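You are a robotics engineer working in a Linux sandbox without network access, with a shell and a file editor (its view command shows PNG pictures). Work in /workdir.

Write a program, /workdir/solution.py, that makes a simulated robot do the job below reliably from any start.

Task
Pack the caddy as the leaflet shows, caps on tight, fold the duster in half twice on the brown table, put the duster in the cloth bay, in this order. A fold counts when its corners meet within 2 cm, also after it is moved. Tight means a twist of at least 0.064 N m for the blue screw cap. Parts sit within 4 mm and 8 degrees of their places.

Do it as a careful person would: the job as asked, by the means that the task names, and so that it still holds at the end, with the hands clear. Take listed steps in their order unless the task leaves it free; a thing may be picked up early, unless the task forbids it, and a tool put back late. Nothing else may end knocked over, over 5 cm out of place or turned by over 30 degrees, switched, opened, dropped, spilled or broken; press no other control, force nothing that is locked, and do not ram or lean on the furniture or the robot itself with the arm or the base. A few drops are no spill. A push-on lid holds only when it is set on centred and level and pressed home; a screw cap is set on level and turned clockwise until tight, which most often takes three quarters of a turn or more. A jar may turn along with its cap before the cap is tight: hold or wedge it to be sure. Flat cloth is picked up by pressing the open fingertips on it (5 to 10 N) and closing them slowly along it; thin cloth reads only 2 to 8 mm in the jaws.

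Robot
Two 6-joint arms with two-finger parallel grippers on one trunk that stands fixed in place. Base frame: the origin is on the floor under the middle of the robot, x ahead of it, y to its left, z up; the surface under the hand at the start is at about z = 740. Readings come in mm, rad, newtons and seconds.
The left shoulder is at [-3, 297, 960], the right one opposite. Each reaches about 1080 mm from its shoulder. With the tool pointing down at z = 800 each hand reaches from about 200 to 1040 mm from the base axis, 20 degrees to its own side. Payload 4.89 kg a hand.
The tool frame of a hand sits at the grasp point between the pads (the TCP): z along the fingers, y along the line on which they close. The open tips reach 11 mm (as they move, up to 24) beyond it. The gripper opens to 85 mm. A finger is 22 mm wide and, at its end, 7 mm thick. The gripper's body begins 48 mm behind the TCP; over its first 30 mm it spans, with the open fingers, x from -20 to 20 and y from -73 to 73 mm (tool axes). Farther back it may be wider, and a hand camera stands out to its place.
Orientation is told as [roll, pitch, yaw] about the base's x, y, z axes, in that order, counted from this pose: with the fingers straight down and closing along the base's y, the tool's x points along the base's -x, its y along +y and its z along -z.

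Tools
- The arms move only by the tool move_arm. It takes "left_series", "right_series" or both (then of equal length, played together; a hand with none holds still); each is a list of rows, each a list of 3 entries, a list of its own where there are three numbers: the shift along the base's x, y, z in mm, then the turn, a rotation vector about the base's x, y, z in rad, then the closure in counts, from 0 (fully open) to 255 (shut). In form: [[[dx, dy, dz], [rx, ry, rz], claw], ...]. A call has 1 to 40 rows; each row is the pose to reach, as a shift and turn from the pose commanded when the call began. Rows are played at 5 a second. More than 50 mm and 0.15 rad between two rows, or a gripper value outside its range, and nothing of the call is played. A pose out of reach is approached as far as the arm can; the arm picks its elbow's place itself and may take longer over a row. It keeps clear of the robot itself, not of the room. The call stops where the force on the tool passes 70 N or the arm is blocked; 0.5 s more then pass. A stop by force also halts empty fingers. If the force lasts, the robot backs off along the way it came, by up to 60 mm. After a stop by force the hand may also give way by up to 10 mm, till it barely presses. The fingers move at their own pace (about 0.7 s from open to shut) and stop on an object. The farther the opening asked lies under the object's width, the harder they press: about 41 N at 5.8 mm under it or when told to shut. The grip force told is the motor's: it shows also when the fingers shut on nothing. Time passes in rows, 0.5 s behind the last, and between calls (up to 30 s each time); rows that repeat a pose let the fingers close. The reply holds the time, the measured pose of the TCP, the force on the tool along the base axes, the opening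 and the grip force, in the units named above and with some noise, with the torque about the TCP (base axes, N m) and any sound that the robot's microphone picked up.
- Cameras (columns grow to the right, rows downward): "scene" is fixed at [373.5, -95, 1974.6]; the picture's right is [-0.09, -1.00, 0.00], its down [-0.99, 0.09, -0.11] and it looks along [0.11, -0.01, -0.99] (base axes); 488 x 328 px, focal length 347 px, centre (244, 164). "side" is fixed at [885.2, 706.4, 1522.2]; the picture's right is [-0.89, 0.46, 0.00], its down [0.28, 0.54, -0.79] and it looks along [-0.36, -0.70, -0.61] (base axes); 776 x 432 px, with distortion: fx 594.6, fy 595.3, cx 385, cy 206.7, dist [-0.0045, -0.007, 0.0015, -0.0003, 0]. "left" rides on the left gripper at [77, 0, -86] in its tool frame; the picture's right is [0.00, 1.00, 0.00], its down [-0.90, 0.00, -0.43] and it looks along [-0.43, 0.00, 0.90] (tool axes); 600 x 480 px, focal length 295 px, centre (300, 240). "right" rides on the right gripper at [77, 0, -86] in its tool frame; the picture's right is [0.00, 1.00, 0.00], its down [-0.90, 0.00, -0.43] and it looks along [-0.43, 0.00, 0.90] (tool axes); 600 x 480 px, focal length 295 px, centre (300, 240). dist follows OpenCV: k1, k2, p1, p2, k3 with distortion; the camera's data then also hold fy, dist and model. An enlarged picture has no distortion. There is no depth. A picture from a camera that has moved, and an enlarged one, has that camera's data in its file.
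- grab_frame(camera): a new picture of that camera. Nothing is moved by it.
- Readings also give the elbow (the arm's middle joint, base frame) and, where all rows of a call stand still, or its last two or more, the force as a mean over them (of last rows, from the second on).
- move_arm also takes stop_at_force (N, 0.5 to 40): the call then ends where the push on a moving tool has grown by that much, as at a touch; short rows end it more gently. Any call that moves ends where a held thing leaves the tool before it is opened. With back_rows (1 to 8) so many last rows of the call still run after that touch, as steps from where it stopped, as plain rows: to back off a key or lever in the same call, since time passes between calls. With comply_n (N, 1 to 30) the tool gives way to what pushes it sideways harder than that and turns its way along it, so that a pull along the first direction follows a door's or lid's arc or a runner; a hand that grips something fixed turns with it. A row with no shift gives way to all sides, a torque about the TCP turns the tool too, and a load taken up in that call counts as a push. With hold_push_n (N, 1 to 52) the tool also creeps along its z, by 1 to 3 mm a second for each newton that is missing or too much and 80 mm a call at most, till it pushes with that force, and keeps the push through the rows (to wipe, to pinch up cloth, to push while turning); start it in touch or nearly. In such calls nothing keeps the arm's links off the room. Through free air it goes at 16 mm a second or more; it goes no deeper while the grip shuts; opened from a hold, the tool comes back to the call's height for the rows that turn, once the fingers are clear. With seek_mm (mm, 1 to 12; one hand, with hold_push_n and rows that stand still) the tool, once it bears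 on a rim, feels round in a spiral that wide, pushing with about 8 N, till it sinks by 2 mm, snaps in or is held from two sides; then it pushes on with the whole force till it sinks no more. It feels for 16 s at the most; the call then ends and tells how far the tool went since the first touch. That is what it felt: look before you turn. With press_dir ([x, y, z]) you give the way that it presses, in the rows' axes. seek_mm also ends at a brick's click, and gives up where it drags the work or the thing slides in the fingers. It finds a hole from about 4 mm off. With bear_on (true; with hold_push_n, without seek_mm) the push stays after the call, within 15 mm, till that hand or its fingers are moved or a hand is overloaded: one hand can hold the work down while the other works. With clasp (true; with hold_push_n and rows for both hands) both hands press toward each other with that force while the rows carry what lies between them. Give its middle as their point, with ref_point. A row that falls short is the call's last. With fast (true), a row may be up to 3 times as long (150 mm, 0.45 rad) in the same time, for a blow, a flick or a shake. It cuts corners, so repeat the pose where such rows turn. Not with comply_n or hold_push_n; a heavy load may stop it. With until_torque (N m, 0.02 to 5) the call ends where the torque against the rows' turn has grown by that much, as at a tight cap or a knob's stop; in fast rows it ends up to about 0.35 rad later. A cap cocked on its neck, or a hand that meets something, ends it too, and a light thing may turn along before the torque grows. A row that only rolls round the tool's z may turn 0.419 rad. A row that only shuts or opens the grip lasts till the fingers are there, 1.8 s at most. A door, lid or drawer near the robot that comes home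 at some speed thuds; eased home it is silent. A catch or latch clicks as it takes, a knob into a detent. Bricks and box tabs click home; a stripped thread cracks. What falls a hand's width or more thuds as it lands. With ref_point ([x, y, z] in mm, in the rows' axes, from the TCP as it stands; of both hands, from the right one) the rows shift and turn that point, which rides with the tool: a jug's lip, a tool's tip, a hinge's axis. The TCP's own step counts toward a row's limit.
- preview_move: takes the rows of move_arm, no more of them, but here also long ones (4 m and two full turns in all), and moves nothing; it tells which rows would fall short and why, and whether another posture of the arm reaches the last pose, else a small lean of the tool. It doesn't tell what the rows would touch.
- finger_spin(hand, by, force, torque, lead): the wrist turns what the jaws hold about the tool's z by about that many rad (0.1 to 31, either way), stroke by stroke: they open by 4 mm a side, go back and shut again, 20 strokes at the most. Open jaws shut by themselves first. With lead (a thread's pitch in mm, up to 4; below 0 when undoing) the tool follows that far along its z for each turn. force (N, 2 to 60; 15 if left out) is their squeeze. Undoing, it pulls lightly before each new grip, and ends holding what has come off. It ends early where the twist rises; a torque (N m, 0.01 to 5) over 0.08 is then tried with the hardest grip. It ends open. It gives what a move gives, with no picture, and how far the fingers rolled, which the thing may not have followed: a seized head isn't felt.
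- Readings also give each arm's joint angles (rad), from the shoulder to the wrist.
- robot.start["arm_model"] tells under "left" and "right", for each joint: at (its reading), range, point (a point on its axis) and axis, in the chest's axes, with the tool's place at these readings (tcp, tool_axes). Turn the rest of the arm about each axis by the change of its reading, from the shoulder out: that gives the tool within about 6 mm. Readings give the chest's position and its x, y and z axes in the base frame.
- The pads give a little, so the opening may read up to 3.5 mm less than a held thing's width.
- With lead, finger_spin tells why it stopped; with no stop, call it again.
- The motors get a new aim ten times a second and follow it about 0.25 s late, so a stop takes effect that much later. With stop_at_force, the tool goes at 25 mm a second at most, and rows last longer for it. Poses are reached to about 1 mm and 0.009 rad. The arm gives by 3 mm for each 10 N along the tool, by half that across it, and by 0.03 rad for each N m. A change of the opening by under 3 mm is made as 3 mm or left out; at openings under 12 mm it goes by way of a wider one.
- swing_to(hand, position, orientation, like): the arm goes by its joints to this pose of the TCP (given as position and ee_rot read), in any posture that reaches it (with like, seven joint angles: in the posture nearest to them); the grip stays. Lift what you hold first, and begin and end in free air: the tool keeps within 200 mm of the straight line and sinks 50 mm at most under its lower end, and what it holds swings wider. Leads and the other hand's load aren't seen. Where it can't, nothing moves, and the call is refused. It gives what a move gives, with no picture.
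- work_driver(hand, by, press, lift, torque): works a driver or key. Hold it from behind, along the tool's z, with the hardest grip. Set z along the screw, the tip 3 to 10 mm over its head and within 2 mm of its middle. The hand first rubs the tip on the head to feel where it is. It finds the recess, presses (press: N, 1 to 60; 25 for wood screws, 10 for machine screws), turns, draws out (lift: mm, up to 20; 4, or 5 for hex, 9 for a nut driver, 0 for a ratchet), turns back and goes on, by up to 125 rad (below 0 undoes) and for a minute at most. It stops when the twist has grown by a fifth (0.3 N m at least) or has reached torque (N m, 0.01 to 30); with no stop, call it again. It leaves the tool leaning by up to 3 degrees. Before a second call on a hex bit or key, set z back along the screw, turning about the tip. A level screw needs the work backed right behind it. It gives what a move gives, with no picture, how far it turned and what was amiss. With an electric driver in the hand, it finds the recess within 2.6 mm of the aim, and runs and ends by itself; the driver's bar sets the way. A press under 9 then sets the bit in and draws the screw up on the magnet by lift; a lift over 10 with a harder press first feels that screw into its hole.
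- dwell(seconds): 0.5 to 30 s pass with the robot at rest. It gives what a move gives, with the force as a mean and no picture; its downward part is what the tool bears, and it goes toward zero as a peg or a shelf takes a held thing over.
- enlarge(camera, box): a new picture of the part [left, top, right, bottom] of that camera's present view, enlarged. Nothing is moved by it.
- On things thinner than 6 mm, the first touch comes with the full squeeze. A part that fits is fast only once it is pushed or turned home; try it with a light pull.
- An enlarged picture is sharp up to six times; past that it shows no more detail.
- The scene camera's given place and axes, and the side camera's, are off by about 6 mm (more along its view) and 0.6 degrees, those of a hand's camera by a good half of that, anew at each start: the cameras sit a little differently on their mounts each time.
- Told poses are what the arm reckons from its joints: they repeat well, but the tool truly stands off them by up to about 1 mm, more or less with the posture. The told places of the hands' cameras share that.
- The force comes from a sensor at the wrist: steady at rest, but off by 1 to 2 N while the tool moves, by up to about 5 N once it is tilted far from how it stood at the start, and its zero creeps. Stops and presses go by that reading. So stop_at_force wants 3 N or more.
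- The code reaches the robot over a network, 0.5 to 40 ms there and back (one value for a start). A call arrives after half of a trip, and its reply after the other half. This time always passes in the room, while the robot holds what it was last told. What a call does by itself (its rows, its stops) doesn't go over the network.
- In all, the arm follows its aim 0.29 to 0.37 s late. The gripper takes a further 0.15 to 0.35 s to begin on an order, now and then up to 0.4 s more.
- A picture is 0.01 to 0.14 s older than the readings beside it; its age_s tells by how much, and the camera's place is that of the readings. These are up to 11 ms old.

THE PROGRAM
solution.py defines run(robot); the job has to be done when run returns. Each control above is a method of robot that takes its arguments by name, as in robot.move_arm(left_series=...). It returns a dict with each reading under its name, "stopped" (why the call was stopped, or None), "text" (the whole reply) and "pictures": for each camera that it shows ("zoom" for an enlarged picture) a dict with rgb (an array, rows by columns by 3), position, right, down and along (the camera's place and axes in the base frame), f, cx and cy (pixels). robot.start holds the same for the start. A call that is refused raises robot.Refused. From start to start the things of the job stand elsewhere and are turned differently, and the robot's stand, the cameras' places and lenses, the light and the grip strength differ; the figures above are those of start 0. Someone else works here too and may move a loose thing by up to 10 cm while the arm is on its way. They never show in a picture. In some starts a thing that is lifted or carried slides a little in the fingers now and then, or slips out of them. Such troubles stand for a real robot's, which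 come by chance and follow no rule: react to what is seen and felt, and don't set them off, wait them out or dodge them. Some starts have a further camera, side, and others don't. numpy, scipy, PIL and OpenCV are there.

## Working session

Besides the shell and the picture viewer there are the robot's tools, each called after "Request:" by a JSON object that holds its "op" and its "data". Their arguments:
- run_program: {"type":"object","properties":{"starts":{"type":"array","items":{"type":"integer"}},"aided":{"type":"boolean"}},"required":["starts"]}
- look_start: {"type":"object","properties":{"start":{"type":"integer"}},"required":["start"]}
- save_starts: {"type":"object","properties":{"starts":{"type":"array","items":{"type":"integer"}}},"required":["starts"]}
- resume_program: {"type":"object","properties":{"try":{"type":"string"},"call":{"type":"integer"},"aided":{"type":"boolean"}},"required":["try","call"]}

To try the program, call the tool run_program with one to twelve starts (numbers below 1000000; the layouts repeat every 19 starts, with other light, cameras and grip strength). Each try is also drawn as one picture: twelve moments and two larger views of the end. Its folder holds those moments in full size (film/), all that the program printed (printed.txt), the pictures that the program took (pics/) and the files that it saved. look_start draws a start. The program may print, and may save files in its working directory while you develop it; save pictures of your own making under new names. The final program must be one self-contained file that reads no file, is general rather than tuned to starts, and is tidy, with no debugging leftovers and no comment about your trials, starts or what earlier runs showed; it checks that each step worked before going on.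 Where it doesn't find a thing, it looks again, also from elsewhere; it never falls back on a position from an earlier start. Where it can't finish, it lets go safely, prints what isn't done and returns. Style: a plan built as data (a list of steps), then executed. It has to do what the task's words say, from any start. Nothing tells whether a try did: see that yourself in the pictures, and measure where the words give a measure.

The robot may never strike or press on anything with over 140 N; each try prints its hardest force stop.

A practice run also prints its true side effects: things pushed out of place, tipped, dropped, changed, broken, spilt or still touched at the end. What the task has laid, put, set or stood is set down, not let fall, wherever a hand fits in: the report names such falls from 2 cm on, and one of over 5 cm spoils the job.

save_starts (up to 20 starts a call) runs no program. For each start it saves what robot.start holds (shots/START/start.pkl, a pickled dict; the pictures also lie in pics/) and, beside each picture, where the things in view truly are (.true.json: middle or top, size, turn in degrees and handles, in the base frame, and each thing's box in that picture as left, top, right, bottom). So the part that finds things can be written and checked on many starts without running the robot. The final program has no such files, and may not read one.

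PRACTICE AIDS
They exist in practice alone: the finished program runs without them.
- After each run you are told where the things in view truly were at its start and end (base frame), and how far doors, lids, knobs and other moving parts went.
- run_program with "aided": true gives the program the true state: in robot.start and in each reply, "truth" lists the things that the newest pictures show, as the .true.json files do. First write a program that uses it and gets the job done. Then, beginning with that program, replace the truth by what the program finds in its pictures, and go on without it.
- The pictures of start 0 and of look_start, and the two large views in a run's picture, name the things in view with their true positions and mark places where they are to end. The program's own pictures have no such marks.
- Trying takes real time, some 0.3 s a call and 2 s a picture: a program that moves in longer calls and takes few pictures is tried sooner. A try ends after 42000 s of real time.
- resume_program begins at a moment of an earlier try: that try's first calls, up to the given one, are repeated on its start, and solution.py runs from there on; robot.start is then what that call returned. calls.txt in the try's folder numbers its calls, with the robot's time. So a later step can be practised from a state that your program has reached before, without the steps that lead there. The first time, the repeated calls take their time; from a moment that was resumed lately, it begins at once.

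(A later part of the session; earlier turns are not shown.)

```bash
cd /workdir; cat src/60_packing.py
```

```text
# ------------------------------------------------------------------------------------- packing

class Lost(Failed):
    """The part is no longer in the jaws."""


#        of the tool from a part's axis, in degrees
LEANS = sorted({side * lean for side in (1, -1) for lean in (0, 10, 20, 29, 37, 45, 60, 75, 90, 105, 120, 135, 160, 180)}, key=abs)
CAP_LEANS = [lean for lean in LEANS if abs(lean) < 40]  # so that a cap is last taken standing, when its top shows
MOST_LEAN = 50.0      # of the tool from the vertical
BITES = (18.0, 9.0)   # from the fingertips to where the pads bear
PAD_HALF_WIDTH = 11.0
CARRY_HEIGHT = 45.0   # of a part's foot over the table: just clear of the brushes on their rest
HOLLOW = 0.2          # a cap whose inside is this much darker than its rim shows its open end
RELEASE_GAP = 7.0     # the jaws open this much wider than the part to let go
TIGHT = 0.064         # N m at which the screw cap counts as tight
CAP_TOE = 7.0         # the fingertips grip the screw cap this far above its rim's place when it is home
STROKE_STEP = 0.12
MOST_TURNS = 5
TRIES = 4


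def spins(pose):
    """A round part's pose, turned about its own axis in all the ways that keep its y level."""
    return [Pose(pose.p, pose.R @ turn(EZ * math.radians(a))) for a in range(0, 360, 10 if pose.upward else 180)]


def snap_heard(reply):
    return any(line.startswith("heard") and "snap" in line for line in reply["text"].splitlines())


def lean_of(tool):
    return degrees_between(tool.axis, -EZ)


class Packer(Station):
    """Takes the parts with the right hand and puts them where they belong."""

    def __init__(self, robot):
        super().__init__(robot)
        self.held = None          # name of the part in the jaws
        self.hold = None          # its pose in the tool frame
        self.held_opening = None  # what the opening read when it was gripped
        self.origin = None        # where it was taken from

    # ---- choosing a grip

    def grip(self, part, lean, at, bite, poses):
        """The tool's pose in the part's frame, and how long a line the pads touch.

        The pads bear on the part at height `at`, at most `bite` from their tips: less, where the
        fingers would touch the floor with the part at one of the poses.
        """
        sine, cosine = abs(math.sin(math.radians(lean))), math.cos(math.radians(lean))
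        for pose in poses:
            if pose.upward:
                height = at if pose.upward > 0 else part.shape.height - at
                bite = min(bite, (height - part.toe - PAD_HALF_WIDTH * sine) / max(abs(cosine), 0.01))
            else:
                local = self.caddy.into(pose.out(EZ * at))
                depth = min(13.0, local[2] - CADDY.floor(local) - 1.8)
                bite = min(bite, (depth - PAD_HALF_WIDTH * abs(cosine)) / max(sine, 0.01))
        along = np.arange(-30.0, 30.0)
        touch = ((np.abs(along * sine) < PAD_HALF_WIDTH) & (bite + along * cosine > 0)
                 & (part.shape.radius_at(at + along) > part.width / 2 - 1))
        R = tool_axes(0, lean)
        return Pose(EZ * at - R[:, 2] * (finger_reach(part.width) - bite), R), float(touch.sum())

    def room_above(self, tools, opening, but):
        """The least clearance on the way straight down to each tool pose."""
        rises = (0, 20, 45, 80)
        room = self.clearance(self.right, [tool.raised(r) for tool in tools for r in rises], opening, but)
        return np.where([lean_of(tool) < MOST_LEAN for tool in tools], room.reshape(-1, len(rises)).min(axis=1), -99.0)

    def placement(self, name, hold, goal, near=None):
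        """The best tool pose that brings a part, held so, to its goal, and the clearance there."""
        tools = [pose @ hold.inverse() for pose in spins(goal)]
        room = self.room_above(tools, self.parts[name].width + RELEASE_GAP, [name])
        roll = self.right.posture(np.array([t.p for t in tools]), np.array([t.R for t in tools]))[1]
        away = [norm(rotvec(t.R @ near.R.T)) if near else 0.0 for t in tools]
        i = np.argmax(np.minimum(room, ROOMY) + 0.02 * np.minimum(room, 40) - 0.6 * np.array(away) - 0.4 * np.abs(roll))
        return tools[i], room[i]

    def choose_grip(self, name, start, goal, leans=LEANS, least_room=0.0):
        """How to take a part from start so that it can be put at goal: (score, its pose, grip, opening), or None."""
        part, options = self.parts[name], []
        upward, balls = start.upward or goal.upward, gripper_balls(part.width)
        at = part.grip_at if start.upward == goal.upward else max(part.grip_at, 17.0)  # leaning pads bear with a corner
        at = {1: at, -1: part.shape.height - at, 0: min(part.shape.height / 2, REST_MIDDLE)}[upward]
        for lean, bite in itertools.product(leans, BITES):
            grip, touch = self.grip(part, lean, at, bite, (start, goal))
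            poses, ends = ([pose for pose in spins(end) if lean_of(pose @ grip) < MOST_LEAN] for end in (start, goal))
            if not (poses and ends) or touch < 7 or (part.shape.distance(grip.out(balls[:, :3])) - balls[:, 3]).min() < 2.5:
                continue
            target, room_there = self.placement(name, grip.inverse(), goal)
            away = np.array([norm(rotvec((pose @ grip).R @ target.R.T)) for pose in poses])
            for gap in (20, 13, 8) if room_there > least_room else ():
                opening = min(85.0, part.width + gap)
                room = np.minimum(self.room_above([pose @ grip for pose in poses], opening, [name]), room_there)
                score = (np.minimum(room, ROOMY) + 0.02 * np.minimum(room, 40) + 0.2 * gap + 0.15 * min(touch, 25)
                         - 0.04 * (lean_of(target) + lean_of(poses[0] @ grip)) - 0.4 * away + (lean <= 0))
                options += [(score[i], poses[i], grip, opening) for i in np.flatnonzero(room > least_room)]
        return max(options, key=lambda option: option[0], default=None)

    def stopovers(self, name, upward):
        """Free places in the empty cloth bay for a part: standing (1), lying (0) or upside down (-1)."""
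        part, bay = self.parts[name], self.caddy @ Pose(CADDY.BAY)
        if upward:
            poses = [bay @ Pose(np.array([x, y, 0.0])) for y in (55, 0) for x in (-45, 15)]
            poses = poses if upward > 0 else [part.reversed(pose) for pose in poses]
        else:
            back, up = part.shape.height / 2 + 12, EZ * part.width / 2
            poses = [bay @ Pose(up - back * heading(a), frame_along(heading(a))) for a in (-135, 180, 135, 90, -90, -45)]
        return [pose for pose in poses if all(shape.distance(at.into(pose.out(part.shape.rings))).min() > 25
                                              for shape, at in self.things([name]))]

    # ---- taking and carrying

    def notice_moves(self, trusted):
        """Look whether the loose parts are still in their places; find those that are not. Tells whether any moved.

        Those that turn up where they were join the set of trusted ones, which are not doubted again.
        """
        view = self.right.look()
        caddy_moved = not self.caddy_in_place(view, self.things())
        missed = {name: self.parts[name].pose for name in self.gone(view) if name not in trusted}
        if caddy_moved:
            self.find_caddy_again()
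        for name in missed:
            self.parts[name].pose = None
        for name, pose in missed.items():
            self.find_again(name)
            if norm(self.parts[name].pose.p - pose.p) < 4:
                trusted.add(name)
        return caddy_moved or bool(missed)

    def look_closely(self, name):
        """Measure a resting part from near by. Gives its pose and a score.

        A cap that has tumbled looks much alike in all its postures from afar, so they are compared here.
        """
        part, shape = self.parts[name], self.parts[name].shape
        view = self.right.look_at(part.pose.out(shape.rings), 14)
        found = self.refine(name, [view], part.pose, 12)
        if not part.hollow:
            return found
        if found[1] < 0.7 or not found[0].upward:
            spot = self.on_floor(found[0].out(EZ * shape.height / 2))
            starts = [Pose(spot + offset, R) for standing in (True, False) for R, offset in self.postures(part, standing)]
            fits = [self.refine(name, [view], pose, 8) for pose in starts + [part.reversed(starts[0])]]
            best = max(fits, key=lambda f: f[1] * overlap(view, shape, f[0]) ** 4)
            found = found if degrees_between(best[0].axis, found[0].axis) < 8 else best
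        pose, score = found
        upright = part.reversed(pose) if pose.upward < 0 else pose
        if pose.upward and (hollowness(view, shape, upright) > HOLLOW) != (pose.upward < 0):
            pose = part.reversed(pose)
        return pose, score

    def take(self, name, goal, leans=LEANS):
        """Grip a part so that it can be put at goal. Tells whether there was such a grip."""
        hand, part, trusted = self.right, self.parts[name], set()
        for _ in range(TRIES + 1):
            if part.pose is None:
                self.find_again(name)
            choice = self.choose_grip(name, part.pose, goal, leans)
            if choice is None:
                return False
            _, part.pose, grip, opening = choice
            tool = part.pose @ grip
            rise = part.pose.out(part.shape.rings)[:, 2].max() + 18 - tool.out(finger_points(opening))[:, 2].min()
            self.travel(tool.raised(rise), opening, rest=3)
            if self.notice_moves(trusted):
                continue
            pose, score = self.look_closely(name)
            as_thought = norm(pose.p - part.pose.p) < 6 and degrees_between(pose.axis, part.pose.axis) < 12
            part.pose = pose if score > 0.2 else None
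            if part.pose is None or not as_thought:
                continue
            tool = pose @ grip
            hand.go(tool.raised(rise - 8), step=12)
            if hand.creep(tool.p - hand.pose.p, 5.0, 5) or hand.go(tool, rest=1):
                hand.go(tool.raised(rise))
                continue
            hand.set_opening(part.width - part.squeeze, 5)
            if not -part.give < hand.opening - part.width < 2.5:
                hand.set_opening(opening)
                hand.go(tool.raised(rise))
                continue
            self.held, self.held_opening, self.origin, part.pose = name, hand.opening, pose, None
            self.note_hold(hand.pose.inverse() @ pose, 0.0)
            return True
        part.pose = None
        raise Failed(f"the {name} could not be gripped")

    def note_hold(self, hold, play):
        """Keep how the part sits in the jaws, which draw it to their middle but for some play."""
        axis = unit(hold.axis * (1, 0, 1))
        self.hold = Pose(np.clip(hold.p, (-np.inf, -play, -np.inf), (np.inf, play, np.inf)), np.c_[np.cross(EY, axis), EY, axis])

    def look_at_held(self, *more):
        points = (self.right.pose @ self.hold).out(self.parts[self.held].shape.rings)
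        return self.right.look_at(np.vstack([points, *more]), 14)

    def look_again_at_hold(self, view):
        """Follow the held part if a picture shows clearly that it has slid down in the fingers, or tipped."""
        hand, part = self.right, self.parts[self.held]
        pose, across = hand.pose @ self.hold, hand.pose.R[:, 1]
        shape = Squeezed(part.shape, min(1.0, (hand.opening + 0.7) / part.width))
        pads = pose.out(EZ * pose.into(hand.pose.out(EZ * (finger_reach(hand.opening) - 12)))[2])
        #          what the fit has to gain, its freedoms
        guesses = [(0.0, [slide(EZ, 0, 0.3), tip(across, 0, 0.3)]), (0.04, [slide(EZ, 20, 6), tip(across, 0, 0.5)])]
        if part.stands:  # a slender part looks much the same when it tips toward the camera
            guesses.append((0.25, [slide(EZ, 14, 6), tip(across, 12, 4)]))
        fits = [(fit([view], shape, pose, [slide(across, 0, 0.5), *freedoms], self.screens(pose), pads), gain)
                for gain, freedoms in guesses]
        pose, quality = max(fits, key=lambda f: f[0][1] - f[1])[0]
        if quality > 0.4:
            self.note_hold(hand.pose.inverse() @ pose, 1.0)

    def check_hold(self, stopped=None):
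        if self.right.opening < self.held_opening - 3.2 or "left the tool" in (stopped or ""):
            raise Lost(f"the {self.held} slipped out of the jaws")
        if stopped:
            raise Failed(f"the hand was stopped with the {self.held}: {stopped}")

    def carry(self, goal):
        """Bring the held part to a pose."""
        hand, part = self.right, self.parts[self.held]
        tool, room = self.placement(self.held, self.hold, goal, near=hand.pose)
        if room < -3:
            raise Failed(f"there is no room for the hand with the {self.held}")
        load = self.hold.out(part.shape.rings)
        lifts = [self.table_z + CARRY_HEIGHT - pose.out(load)[:, 2].min() for pose in (hand.pose, tool)]
        corners = self.low_stretch(hand.pose.raised(lifts[0]), tool, load) if lifts[0] > 0 > lifts[1] + 20 else []
        start = corners[-1] if corners else hand.pose
        corners += self.route(hand, start, tool, hand.opening, load, max(0.0, min(lifts)))
        self.check_hold(hand.go(*corners, rest=3))

    def low_stretch(self, start, goal, load):
        """The part of the way to a high goal over which an upright load can stay low, so that it cannot fall far."""
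        way = (goal.p - start.p) * (1, 1, 0)
        alongs = np.arange(0, norm(way) + 1, 10)
        poses = [start.shifted(unit(way) * along) for along in alongs]
        room = self.clearance(self.right, poses, self.right.opening, load=load)
        free = int(np.argmin(np.r_[room > np.minimum(12, room[0] - 1 + alongs / 20), False]))
        return [start, poses[free - 4]] if free > 6 and (start @ self.hold).upward else []

    def move_held(self, pose, **options):
        """Take the held part straight to a pose near by, whatever its spin there."""
        now = self.right.pose @ self.hold
        goal = Pose(pose.p, swing(now.axis, pose.axis) @ now.R)
        self.check_hold(self.right.go(goal @ self.hold.inverse(), **options))

    def above(self, goal):
        """How far the held part's foot is above a goal."""
        return float((self.right.pose @ self.hold).p[2] - goal.p[2])

    def let_go(self, pose):
        """Open the jaws, with the part resting at pose, and rise clear of it."""
        hand, part = self.right, self.parts[self.held]
        part.pose, self.held = pose, None
        hand.ease()
        hand.set_opening(part.width + RELEASE_GAP, 5)
        top = pose.out(part.shape.rings)[:, 2].max()
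        hand.go(hand.pose.raised(top + 18 - hand.pose.out(finger_points(hand.opening))[:, 2].min()), rest=2, step=25)

    def set_down(self, goal):
        """Put the held part down on whatever is under it."""
        self.carry(goal.raised(20))
        self.look_again_at_hold(self.look_at_held())
        self.move_held(goal.raised(12), step=10)
        self.right.creep(-18 * EZ, 1.5, 3)
        self.let_go(goal)

    def stop_over(self, name, goal, leans):
        """Put a part down where, and the way up that, it is a step nearer to a goal. Tells whether it could."""
        part = self.parts[name]
        last = 1 if part.stands else 0
        for upward in range(last, min(part.pose.upward, last) - 1, -1):
            for stopover in self.stopovers(name, upward):
                if (upward < last or self.choose_grip(name, stopover, goal, leans, 2.0)) and self.take(name, stopover):
                    self.set_down(stopover)
                    return True
        return False

    def take_for(self, name, goal, leans=LEANS):
        """Grip a part for a goal, by way of stopovers if the hand cannot get at it as it is."""
        for _ in range(5):
            if self.take(name, goal, leans):
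                return
            if not self.stop_over(name, goal, leans):
                break
        raise Failed(f"the hand cannot get at the {name}")

    # ---- the steps

    def seat_pose(self, seat):
        x, y, _, _, floor = CADDY.SEATS[seat]
        return self.caddy @ Pose(np.array([x, y, floor]))

    def make_room(self, seats):
        """Take caps out of corners that the hand could not get into once the containers stand in their seats."""
        caps = [name for name in self.parts if "cap" in name and not self.parts[name].packed]
        loose = {name: self.parts[name].pose for name in seats}
        for name, seat in seats.items():
            self.parts[name].pose = self.seat_pose(seat)
        shut_in = [name for name in caps if not self.choose_grip(name, self.parts[name].pose, self.stopovers(name, 1)[0], LEANS, 5.0)]
        for name, pose in loose.items():
            self.parts[name].pose = pose
        for name in shut_in:
            stopover = self.stopovers(name, 1)[0]
            if self.take(name, stopover):
                self.set_down(stopover)

    def take_aim(self, target):
        """Measure the held part and the caddy near a target in one picture. Gives the picture."""
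        view = self.look_at_held(circle(target, 45, 8)[0])
        self.look_again_at_hold(view)
        others = self.things() + [(self.parts[self.held].shape, self.right.pose @ self.hold)]
        pose, quality = fit([view], CADDY, self.caddy, [slide(EX, 5), slide(EY, 5), tip(EZ, 0, 0.1)], others, target)
        if quality > 0.5:
            self.follow_caddy(pose)
        elif not self.caddy_in_place(self.right.look(), others):
            raise Failed("the caddy has been moved")
        return view

    def lower_onto(self, goal):
        """Bring the held part over a goal and lower it until it touches."""
        self.move_held(goal.raised(self.above(goal)), step=6, rest=1)
        self.right.creep(-EZ * (self.above(goal) + 6), 2.0, 4)
        self.check_hold()

    def seat(self, name, seat):
        """Stand a part in its pocket or socket."""
        hand, part = self.right, self.parts[name]
        depth = CADDY.SEATS[seat][3] - CADDY.SEATS[seat][4]
        if part.pose is not None and norm(part.pose.p - self.seat_pose(seat).p) < 3 and self.confirm(name):
            return
        self.take_for(name, self.seat_pose(seat))
        for miss in (0, 0, 4, -4):  # pictures tell least about the part's distance from the camera
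            self.carry(self.seat_pose(seat).raised(depth + 16))
            self.take_aim(self.seat_pose(seat).p + EZ * depth)
            goal = self.seat_pose(seat)
            self.lower_onto(goal.shifted(np.cross(hand.pose.R[:, 1], EZ) * miss))
            if self.above(goal) > depth - 6:
                hand.push(10, seek_mm=5)
            elif self.above(goal) > 2:
                hand.push(12)
            self.check_hold()
            if self.above(goal) < 11:  # short of the floor by a little only if it has slid in the fingers
                self.let_go(goal)
                if not self.confirm(name):
                    raise Failed(f"the {name} does not sit right")
                return
            hand.ease()
            hand.go(hand.pose.raised(max(5.0, depth + 16 - self.above(goal))), step=12)
        raise Failed(f"the {name} does not go into its place")

    def confirm(self, name):
        """Check that a part sits where it was put: from where the hand is, and if need be from the side."""
        part = self.parts[name]
        freedoms = [slide(EX, 2, 1), slide(EY, 2, 1), slide(EZ, 8, 2)]
        for where in (None, (260, 0, -20), (260, 70, 25)):
            if where:
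                self.travel(self.viewpoint(part.pose.out(EZ * part.shape.height / 2), *where))
            view = self.right.look_at(part.pose.out(part.shape.rings), 14)
            others = self.screens(part.pose, name)
            pose, quality = fit([view], part.shape, part.pose, freedoms, others)
            colour = colour_match([view], part.shape, pose.p[None], pose.R, others)[0][0]
            if quality > 0.35 and colour > 0.25 and norm(pose.p - part.pose.p) < 3.5:
                part.packed = True
                return True
        part.pose, part.packed = None, False
        return False

    def bring_cap(self, name, onto, height, leans):
        """Set a cap on its container, centred and level. Gives the pose that it has when it is home."""
        hand, body = self.right, self.parts[onto]
        self.take_for(name, body.pose.raised(height), leans)
        self.carry(body.pose.raised(body.shape.height + 14))
        view = self.take_aim(body.pose.out(EZ * height))
        others = self.screens(body.pose, onto) + [(self.parts[name].shape, hand.pose @ self.hold)]
        pose, quality = fit([view], body.shape, body.pose, [slide(EX, 2, 0.3), slide(EY, 2, 0.3)], others)
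        goal = (pose if quality > 0.5 else body.pose).raised(height)
        self.lower_onto(goal)
        if self.above(goal) > 9.3:
            raise Failed(f"the {name} does not go over the neck")
        return goal

    def feel_top(self, point):
        """Set the shut fingertips lightly on a cap. Gives how far above a point they touch."""
        hand = self.right
        tips = hand.pose.out(finger_points(0))
        lowest = tips[tips[:, 2] < tips[:, 2].min() + 1.5].mean(axis=0)
        over = hand.pose.shifted(point - lowest)
        hand.go(over.raised(25), opening=0, rest=3, step=15)
        hand.go(over.raised(12), step=12)
        hand.creep(-17 * EZ, 1.2, 3.5)
        return hand.pose.p[2] - over.p[2]

    def press_on(self, point):
        """Press on a cap with the shut fingertips. Tells whether its top is down at a point then."""
        hand = self.right
        proud = self.feel_top(point)
        level = hand.pose.p[2] - proud
        snapped = any(snap_heard(hand.push(force)) for force in (25, 38, 50))
        hand.ease()
        return snapped or -2.5 < hand.pose.p[2] - level < 1.8

    def lift_off(self):
        self.right.go(self.right.pose.raised(30), opening=60, rest=3)

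    def push_cap(self, name, onto, height):
        """Set a cap on and press it home."""
        hand = self.right
        goal = self.bring_cap(name, onto, height, CAP_LEANS)
        snapped = snap_heard(hand.reply) or any(snap_heard(hand.push(force)) for force in (10, 21))
        self.let_go(goal)
        if not snapped:
            snapped = self.press_on(goal.out(EZ * self.parts[name].shape.height))
            self.lift_off()
        if not snapped or not self.confirm(name):
            self.parts[name].pose = None
            raise Failed(f"the {name} is not home")

    def stroke(self, axis, way):
        """Poses that turn the hand about an upright axis (way -1: clockwise) as far as the wrist and the room allow."""
        hand = self.right
        poses = [hand.pose.turned(turn(EZ * way * STROKE_STEP * i), axis) for i in range(1, 45)]
        free = self.clearance(hand, poses, self.parts[self.held].width + 9, [self.held, "dropper bottle"]) > 1
        return poses[:max(int(np.argmin(np.r_[free, False])) - 3, 0)]

    def regrip_cap(self, goal):
        """Let go of the screw cap, turn back, and grip it again, well above the bottle's shoulder.

        Gives what the twist reads while there is none.
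        """
        hand, cap = self.right, self.parts[self.held]
        hand.ease()
        hand.set_opening(cap.width + 9)
        hand.go(Pose(goal.p + EZ * (CAP_TOE + finger_reach(cap.width)), hand.pose.R), step=6)
        hand.follow(self.stroke(goal.p, 1))
        slack = np.mean([hand.stay(1)["right_wrist_torque"][2] for _ in range(4)])
        hand.set_opening(0, 5)
        self.check_hold()
        return slack

    def screwing_push(self):
        """A push that keeps the bottle from turning along, yet lets the fingers keep their hold on the cap."""
        return float(np.clip(0.45 * self.right.grip_force, 8, 16))

    def screw_cap(self, name, onto, height):
        """Screw a cap on, pressing down so that the bottle stays put, until the twist is well over TIGHT."""
        hand, cap = self.right, self.parts[name]
        if cap.packed:  # it sits on the bottle already
            goal = cap.pose
            self.travel(self.placement(name, self.hold, goal)[0].raised(cap.shape.height + 20), cap.width + 9)
            self.held = name
            self.regrip_cap(goal)
        else:
            goal = self.bring_cap(name, onto, height, (0,))
        turned, tight = 0.0, False
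        try:
            while not tight and turned < MOST_TURNS * 2 * math.pi:
                stroke = self.stroke(goal.p, -1)
                hand.push(self.screwing_push(), 3)
                stopped = hand.follow(stroke, hold_push_n=self.screwing_push(), until_torque=1.2 * TIGHT)
                turned += 2.0 if stopped else max(STROKE_STEP * len(stroke), 2.0)
                slack = self.regrip_cap(goal)
                tight = (stopped or turned > MOST_TURNS * math.pi) and self.tighten(goal, slack)
        finally:
            self.let_go(goal)
            cap.packed = True
        proud = self.feel_top(goal.out(EZ * cap.shape.height))
        self.lift_off()
        if not tight or proud > 2 or not self.confirm(name):
            raise Failed(f"the {name} is not home and tight")

    def tighten(self, goal, slack):
        """Turn on in small steps. Tells whether the twist has stayed high enough over the last few."""
        hand, force, twists = self.right, self.screwing_push(), [0.0] * 3
        hand.push(force, 4)
        while len(twists) < 11 and np.mean(twists[-3:]) < 1.6 * TIGHT:
            hand.follow([hand.pose.turned(turn(-EZ * 0.02 * i), goal.p) for i in range(1, 6)], hold_push_n=force)
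            if hand.pose.p[2] - finger_reach(hand.opening) < goal.p[2]:  # the fingers may bear on the bottle
                break
            twists.append(hand.torque[2] - slack)
        return np.mean(twists[-3:]) > 1.2 * TIGHT

    def recover(self):
        """After a step has gone wrong: put down what is still held, and get the hand out of the way."""
        hand = self.right
        hand.ease()
        if self.held:
            part, name = self.parts[self.held], self.held
            try:
                self.check_hold()
                hand.go(hand.pose.raised(25), step=12)
                self.set_down(self.origin)
            except Failed:
                self.held, self.parts[name].pose = None, None
                hand.set_opening(part.width + RELEASE_GAP)
        hand.go(hand.pose.raised(max(0.0, self.table_z + 190 - hand.pose.p[2])), step=20)
        if not self.caddy_in_place(self.look_from(*CADDY_VIEWS[0]), self.things()):
            self.find_caddy_again()
```

```bash
cd /workdir; cat src/10_base.py src/40_motion.py src/90_plan.py
```

```text
"""Pack the cleaning caddy as its leaflet shows, fold the duster twice and lay it in the cloth bay.

Lengths are in mm, forces in N, angles in rad unless a name says otherwise. The job is the list PLAN
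at the end of this file; run() works through it, and every step checks its own result.
"""
import itertools
import math
from dataclasses import dataclass, field

import cv2
import numpy as np
from scipy.optimize import least_squares
from scipy.spatial.transform import Rotation

EX, EY, EZ = np.eye(3)
DOWN = np.diag([-1.0, 1.0, -1.0])  # tool axes with the fingers down, closing along y
TABLE_Z = 740.0                    # nominal height of the table; the survey measures it


class Failed(Exception):
    """A step did not work out."""


# ------------------------------------------------------------------------------------ geometry

def unit(v):
    v = np.asarray(v, float)
    return v / np.maximum(np.linalg.norm(v, axis=-1, keepdims=True), 1e-12)


def second(pair):
    return pair[1]


def norm(v):
    return float(np.linalg.norm(v))


def turn(rotvec):
    return Rotation.from_rotvec(rotvec).as_matrix()


def rotvec(matrix):
    return Rotation.from_matrix(matrix).as_rotvec()


def swing(a, b):
    """The shortest rotation that takes direction a to direction b."""
    axis = np.cross(a, b)
    return turn(unit(axis) * math.atan2(norm(axis), np.dot(a, b)))


def degrees_between(a, b):
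    return math.degrees(math.atan2(norm(np.cross(a, b)), np.dot(a, b)))


def tool_axes(yaw_deg, lean_deg=0.0, tilt_deg=0.0):
    """Tool pointing down, tilted toward y, leaned toward -x, then turned about the vertical."""
    return Rotation.from_euler("xyz", (tilt_deg, lean_deg, yaw_deg), degrees=True).as_matrix() @ DOWN


def frame_along(axis):
    """Axes with z along the given direction and a level y."""
    y = unit(np.cross(EZ, axis)) if abs(axis[2]) < 0.5 else swing(EZ, axis)[:, 1]
    return np.c_[np.cross(y, axis), y, axis]


def heading(angle_deg):
    return np.array([math.cos(math.radians(angle_deg)), math.sin(math.radians(angle_deg)), 0.0])


@dataclass
class Pose:
    p: np.ndarray
    R: np.ndarray = field(default_factory=lambda: np.eye(3))

    def __matmul__(self, other):
        return Pose(self.p + self.R @ other.p, self.R @ other.R)

    @property
    def axis(self):
        return self.R[:, 2]

    @property
    def upward(self):
        """1 if the z axis points up, -1 if it points down, 0 if it lies about level."""
        return int(self.axis[2] / 0.7)

    def inverse(self):
        return Pose(-self.R.T @ self.p, self.R.T)

    def out(self, points):
        return np.asarray(points, float) @ self.R.T + self.p

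    def into(self, points):
        return (np.asarray(points, float) - self.p) @ self.R

    def shifted(self, by):
        return Pose(self.p + by, self.R)

    def raised(self, by):
        return self.shifted(EZ * by)

    def turned(self, matrix, pivot):
        return Pose(pivot + matrix @ (self.p - pivot), matrix @ self.R)


def box_distance(points, low, high):
    """Signed distance of points from an axis-parallel box."""
    q = np.maximum(np.subtract(low, points), np.subtract(points, high))
    return np.linalg.norm(np.maximum(q, 0), axis=-1) + np.minimum(q.max(axis=-1), 0)


def circle(centre, radius, count):
    """Points and tangents of a level circle."""
    a = np.linspace(0, 2 * math.pi, count, endpoint=False)
    c, s, zero = np.cos(a), np.sin(a), np.zeros(count)
    return np.c_[c, s, zero] * radius + centre, np.c_[-s, c, zero]


def line(a, b, count):
    """Points and tangents of a straight edge, short of its ends."""
    a, b = np.array(a, float), np.array(b, float)
    return a + (np.arange(count)[:, None] + 0.5) / count * (b - a), np.tile(unit(b - a), (count, 1))


def stack(curves):
    return np.vstack([c[0] for c in curves]), np.vstack([c[1] for c in curves])


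# -------------------------------------------------------------------------------------- motion

UPPER_ARM, FOREARM, WRIST_SIDE, WRIST_LINK, TOOL_LENGTH = 425.0, 392.0, 134.0, 100.0, 242.0
ARM_RADIUS, ROLL_LIMIT = 50.0, 2.95
COLUMN_ROOM, BEAM_ROOM = 156.0, 135.0  # the wrist keeps this far from its arm's base and from the beam that bears it
BEAM = ((-60.0, -600.0, 600.0), (120.0, 600.0, 797.0))
FINEST_SCALE = 4.0  # pixels to the mm in an enlarged picture
CAMERA_ON_HAND = Pose(np.array([77.0, 0.0, -86.0]), np.array([[0, -0.903, -0.43], [1, 0, 0], [0, -0.43, 0.903]]))


def finger_points(opening):
    """Points on the corners and outer faces of the two fingers, in the tool frame."""
    h, t = opening / 2, finger_reach(opening)
    half = [(x, h + thickness, t - back) for x in (-11, 0, 11)
            for back, thickness in ((0, 0), (0, 7), (6, 12), (15, 13.5), (25, 13.5), (36, 13.5))]
    return np.array(half + [(x, -y, z) for x, y, z in half], float)


def gripper_balls(opening):
    """Balls (x, y, z, radius) that cover the hand behind its fingers, in the tool frame."""
    h, t = opening / 2, finger_reach(opening)
    knuckle, driver = np.array([h + 17, t - 48]), np.array([52 + 0.13 * opening, -78])
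    links = [(*(knuckle + s * (driver - knuckle)), 9.5) for s in (0, 0.33, 0.66, 1)]
    links += [(h + 7, t - 46, 9.0), (h / 2 + 10, t / 2 - 58, 9.0)]
    balls = [(x, side * y, z, r) for y, z, r in links for x in (-10, 10) for side in (-1, 1)]
    balls += [(x, y, -60, 12) for x in (-9, 9) for y in (-14, 0, 14)] + [(0, y, -90, 30) for y in (-12, 12)]
    balls += [(0, 0, z, 40) for z in range(-125, -280, -30)]
    balls += [(80, 0, -99, 18), (55, 0, -110, 9), (-42, 0, -92, 18), (-42, 0, -106, 18)]
    return np.array(balls, float)


def smooth(t):
    return t * t * (3 - 2 * t)


class Hand:
    """One arm with its gripper and camera."""

    def __init__(self, robot, name):
        self.robot, self.name = robot, name
        self.inward = 1.0 if name == "right" else -1.0
        self.base = np.add(robot.start["arm_model"][name]["point"][0], robot.start["chest position"])
        self.mount = np.zeros(6)
        self.read(robot.start)
        self.claw = self.counts(self.opening)

    def read(self, reply):
        def get(key):
            return reply[f"{self.name}_{key}"]
        self.pose = Pose(np.array(get("position"), float), Rotation.from_euler("xyz", get("ee_rot")).as_matrix() @ DOWN)
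        self.force, self.torque = np.array(get("force"), float), np.array(get("wrist_torque"), float)
        self.opening, self.grip_force, self.reply = float(get("opening")), float(get("grip_force")), reply
        return reply

    @staticmethod
    def counts(opening):
        return int(np.clip(round(np.interp(opening, (0, 4.3, 25.2, 85.2), (255, 240, 180, 0))), 0, 255))

    def posture(self, p, R):
        """For tool poses: balls that cover the arm, the wrist's roll, and whether the pose is in easy reach."""
        z = R[..., :, 2]
        wrist = p - TOOL_LENGTH * z
        d = wrist - self.base
        across = np.maximum(np.hypot(d[..., 0], d[..., 1]), WRIST_SIDE + 1)
        pan = np.arctan2(d[..., 1], d[..., 0]) - self.inward * np.arcsin(WRIST_SIDE / across)
        ahead = np.stack([np.cos(pan), np.sin(pan), 0 * pan], axis=-1)
        left = np.cross(EZ, ahead)
        link = unit(np.cross(z, left))
        corner = wrist - WRIST_LINK * link
        forearm_end = corner - (WRIST_SIDE - 7) * self.inward * left
        r, h = ((forearm_end - self.base) * ahead).sum(axis=-1), forearm_end[..., 2] - self.base[2]
        span = np.maximum(np.hypot(r, h), 1.0)
        bend = np.arccos(np.clip((UPPER_ARM ** 2 + span ** 2 - FOREARM ** 2) / (2 * UPPER_ARM * span), -1, 1))
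        rise = (np.arctan2(h, r) + bend)[..., None]
        elbow = self.base + UPPER_ARM * (np.cos(rise) * ahead + np.sin(rise) * EZ)
        outer = forearm_end - 22 * self.inward * left
        centres = [a + s * (b - a) for a, b in ((wrist, corner), (corner, outer), (forearm_end, elbow))
                   for s in (0.25, 0.5, 0.75, 1.0)]
        x = R[..., :, 0]
        roll = np.arctan2((np.cross(x, link) * z).sum(axis=-1), -(x * link).sum(axis=-1))
        easy = (span < UPPER_ARM + FOREARM - 12) & (span > 138) & (r > 90) & (np.abs((z * left).sum(axis=-1)) < 0.9)
        close = np.stack(centres[:8] + [p - back * z for back in (120, 180, TOOL_LENGTH)], axis=-2)
        easy &= box_distance(close, self.base - 160 * EZ, self.base + 10 * EZ).min(axis=-1) > COLUMN_ROOM
        easy &= box_distance(close, *BEAM).min(axis=-1) > BEAM_ROOM
        return np.stack(centres, axis=-2), roll, easy & (np.abs(roll) < ROLL_LIMIT)

    def balls(self, poses, opening):
        """Centres (for each pose) and radii of balls that cover the gripper and the arm."""
        gripper = gripper_balls(opening)
        arm = self.posture(np.array([x.p for x in poses]), np.array([x.R for x in poses]))[0]
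        centres = np.concatenate([[x.out(gripper[:, :3]) for x in poses], arm], axis=1)
        return centres, np.r_[gripper[:, 3], np.full(arm.shape[1], ARM_RADIUS)]

    def gap_to(self, other, poses, opening):
        """Free room at each pose between this hand and the other one, where that is now."""
        (centres, radii), (others, sizes) = self.balls(poses, opening), other.balls([other.pose], other.opening)
        return (np.linalg.norm(centres[:, :, None] - others[0], axis=-1) - radii[:, None] - sizes).min(axis=(1, 2))

    def path(self, start, goal, step=35.0, turn_step=0.11):
        """Poses from start to goal: a straight line, turning the way round that the wrist allows."""
        q = Rotation.from_matrix(goal.R @ start.R.T).as_quat()
        spin = (2 * math.atan2(q[2], q[3]) + math.pi) % (2 * math.pi) - math.pi
        lean = rotvec(turn(-spin * EZ) @ goal.R @ start.R.T)
        for total in (spin, spin - math.copysign(2 * math.pi, spin)):
            count = max(norm(goal.p - start.p) / step, math.hypot(total, norm(lean)) / turn_step)
            count = max(1, math.ceil(1.5 * count))
            poses = [Pose(start.p + s * (goal.p - start.p), turn(s * total * EZ) @ turn(s * lean) @ start.R)
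                     for s in smooth(np.arange(1, count + 1) / count)]
            roll = self.posture(np.array([start.p] + [x.p for x in poses]), np.array([start.R] + [x.R for x in poses]))[1]
            if np.abs(np.diff(roll)).max() < math.pi:
                break
        return poses

    def rows(self, poses):
        return [[(x.p - self.pose.p).tolist(), rotvec(x.R @ self.pose.R.T).tolist(), self.claw] for x in poses]

    def play(self, rows, **options):
        return self.read(self.robot.move_arm(**{self.name + "_series": rows}, **options))

    def follow(self, poses, **options):
        """Pass through the poses, in as few calls as possible. Gives the reason of a stop, or None."""
        while poses:
            count = 0
            while count < min(len(poses), 40) and norm(rotvec(poses[count].R @ self.pose.R.T)) < 2.9:
                count += 1
            first = self.path(self.pose, poses[0], 45.0, 0.14)[:-1] if self.far_from(poses[0]) else []
            batch = (first + poses[:count])[:40]
            poses = poses[max(len(batch) - len(first), 0):]
            stopped = self.play(self.rows(batch), **options)["stopped"]
            if stopped:
                return stopped
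        return None

    def far_from(self, pose):
        return norm(pose.p - self.pose.p) > 48 or norm(rotvec(pose.R @ self.pose.R.T)) > 0.145

    def go(self, *goals, opening=None, rest=0, step=35.0, **options):
        """Move through the goals and stay there for some rows. Gives the reason of a stop, or None."""
        if opening is not None:
            self.claw = self.counts(opening)
        poses = []
        for start, goal in zip((self.pose,) + goals, goals):
            poses += self.path(start, goal, step)
        stopped = self.follow(poses + [goals[-1]] * rest, **options)
        if not stopped and (norm(goals[-1].p - self.pose.p) > 12 or self.far_from(goals[-1])):
            return "the pose was out of reach"
        return stopped

    def creep(self, shift, step, force):
        """Move straight by shift at an even pace until a touch. Tells whether there was one."""
        count = max(1, math.ceil(norm(shift) / step))
        return bool(self.follow([self.pose.shifted(shift * i / count) for i in range(1, count + 1)], stop_at_force=force))

    def stay(self, rows, **options):
        return self.play([[[0, 0, 0], [0, 0, 0], self.claw]] * rows, **options)

    def push(self, force, rows=5, **options):
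        """Press straight down with a force. Gives the reply."""
        return self.stay(rows, hold_push_n=force, press_dir=[0, 0, -1], **options)

    def ease(self):
        """Take off a push, so that the tool stays where it is when the jaws open."""
        if self.force[2] > 3:
            self.push(1, 4)

    def set_opening(self, opening, rows=4):
        self.claw = self.counts(opening)
        self.stay(rows)

    def view_from(self, pose):
        """The camera as it would be with the open hand at a pose."""
        return Camera(self.robot.start["pictures"][self.name], pose @ CAMERA_ON_HAND, self.mount, pose, 85.0)

    def look(self):
        picture = self.robot.grab_frame(camera=self.name)["pictures"][self.name]
        return View(picture, self.mount, self.pose, self.opening)

    def look_at(self, points, margin):
        """An enlarged picture of these points with a margin (mm) round them."""
        local = (self.pose @ CAMERA_ON_HAND).into(points)
        lens = self.robot.start["pictures"][self.name]
        height, width = lens["rgb"].shape[:2]
        depth = np.maximum(local[:, 2:], 20.0)
        pixels = (lens["cx"], lens["cy"]) + lens["f"] * local[:, :2] / depth
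        low, high = (pixels - lens["f"] * margin / depth).min(axis=0), (pixels + lens["f"] * margin / depth).max(axis=0)
        least = max(1 / 6, lens["f"] / depth.mean() / FINEST_SCALE)
        half = np.array([width, height]) / 2 * min(max(((high - low) / (width, height)).max(), least), 1)
        middle = np.clip((low + high) / 2, half, (width, height) - half)
        box = [int(round(v)) for v in (*(middle - half), *(middle + half))]
        return View(self.robot.enlarge(camera=self.name, box=box)["pictures"]["zoom"], self.mount, self.pose, self.opening)



# ---------------------------------------------------------------------------------------- plan

CONTAINERS = {"swab tube": "far right", "polish jar": "middle right", "dust blower": "middle left",
              "spray can": "near right", "dropper bottle": "near left"}

#       what is to be done, the method that does it, its arguments
PLAN = [
    ("find the things", "survey", ()),
    ("make room for the hand", "make_room", (CONTAINERS,)),
    *((f"stand the {name} in its pocket", "seat", (name, seat)) for name, seat in CONTAINERS.items()),
    ("press the green cap on the swab tube", "push_cap", ("green cap", "swab tube", 66.0)),
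    ("press the red cap on the spray can", "push_cap", ("red cap", "spray can", 83.0)),
    ("screw the blue cap on the dropper bottle", "screw_cap", ("blue cap", "dropper bottle", 75.0)),
    ("stand the black brush in the right socket", "seat", ("black brush", "right socket")),
    ("stand the blue brush in the left socket", "seat", ("blue brush", "left socket")),
    ("find the duster and the table's end", "measure_table_end", ()),
    ("fold the duster in half", "first_fold", ()),
    ("turn the duster lengthwise", "turn_strip", ()),
    ("fold the duster in half again", "second_fold", ()),
    ("turn the duster's corners to the table's edge", "turn_square", ()),
    ("lay the duster in the cloth bay", "stow_duster", ()),
    ("see that the duster lies within the bay", "settle_duster", ()),
]
ATTEMPTS = 4


def attempt(worker, method, *arguments):
    """Run a step once. Gives what went wrong, or None."""
    try:
        getattr(worker, method)(*arguments)
    except (Failed, ValueError, worker.robot.Refused) as trouble:
        return trouble
    return None


def run(robot):
    worker = Folder(robot)
    for number, (what, method, arguments) in enumerate(PLAN):
        for _ in range(ATTEMPTS):
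            trouble = attempt(worker, method, *arguments)
            if trouble is None:
                break
            print(f"Could not {what}: {trouble}.")
            attempt(worker, "recover")
        else:
            print("Not done: " + "; ".join(step[0] for step in PLAN[number:]) + ".")
            return
    print("The caddy is packed, and the duster lies folded in the cloth bay.")
```

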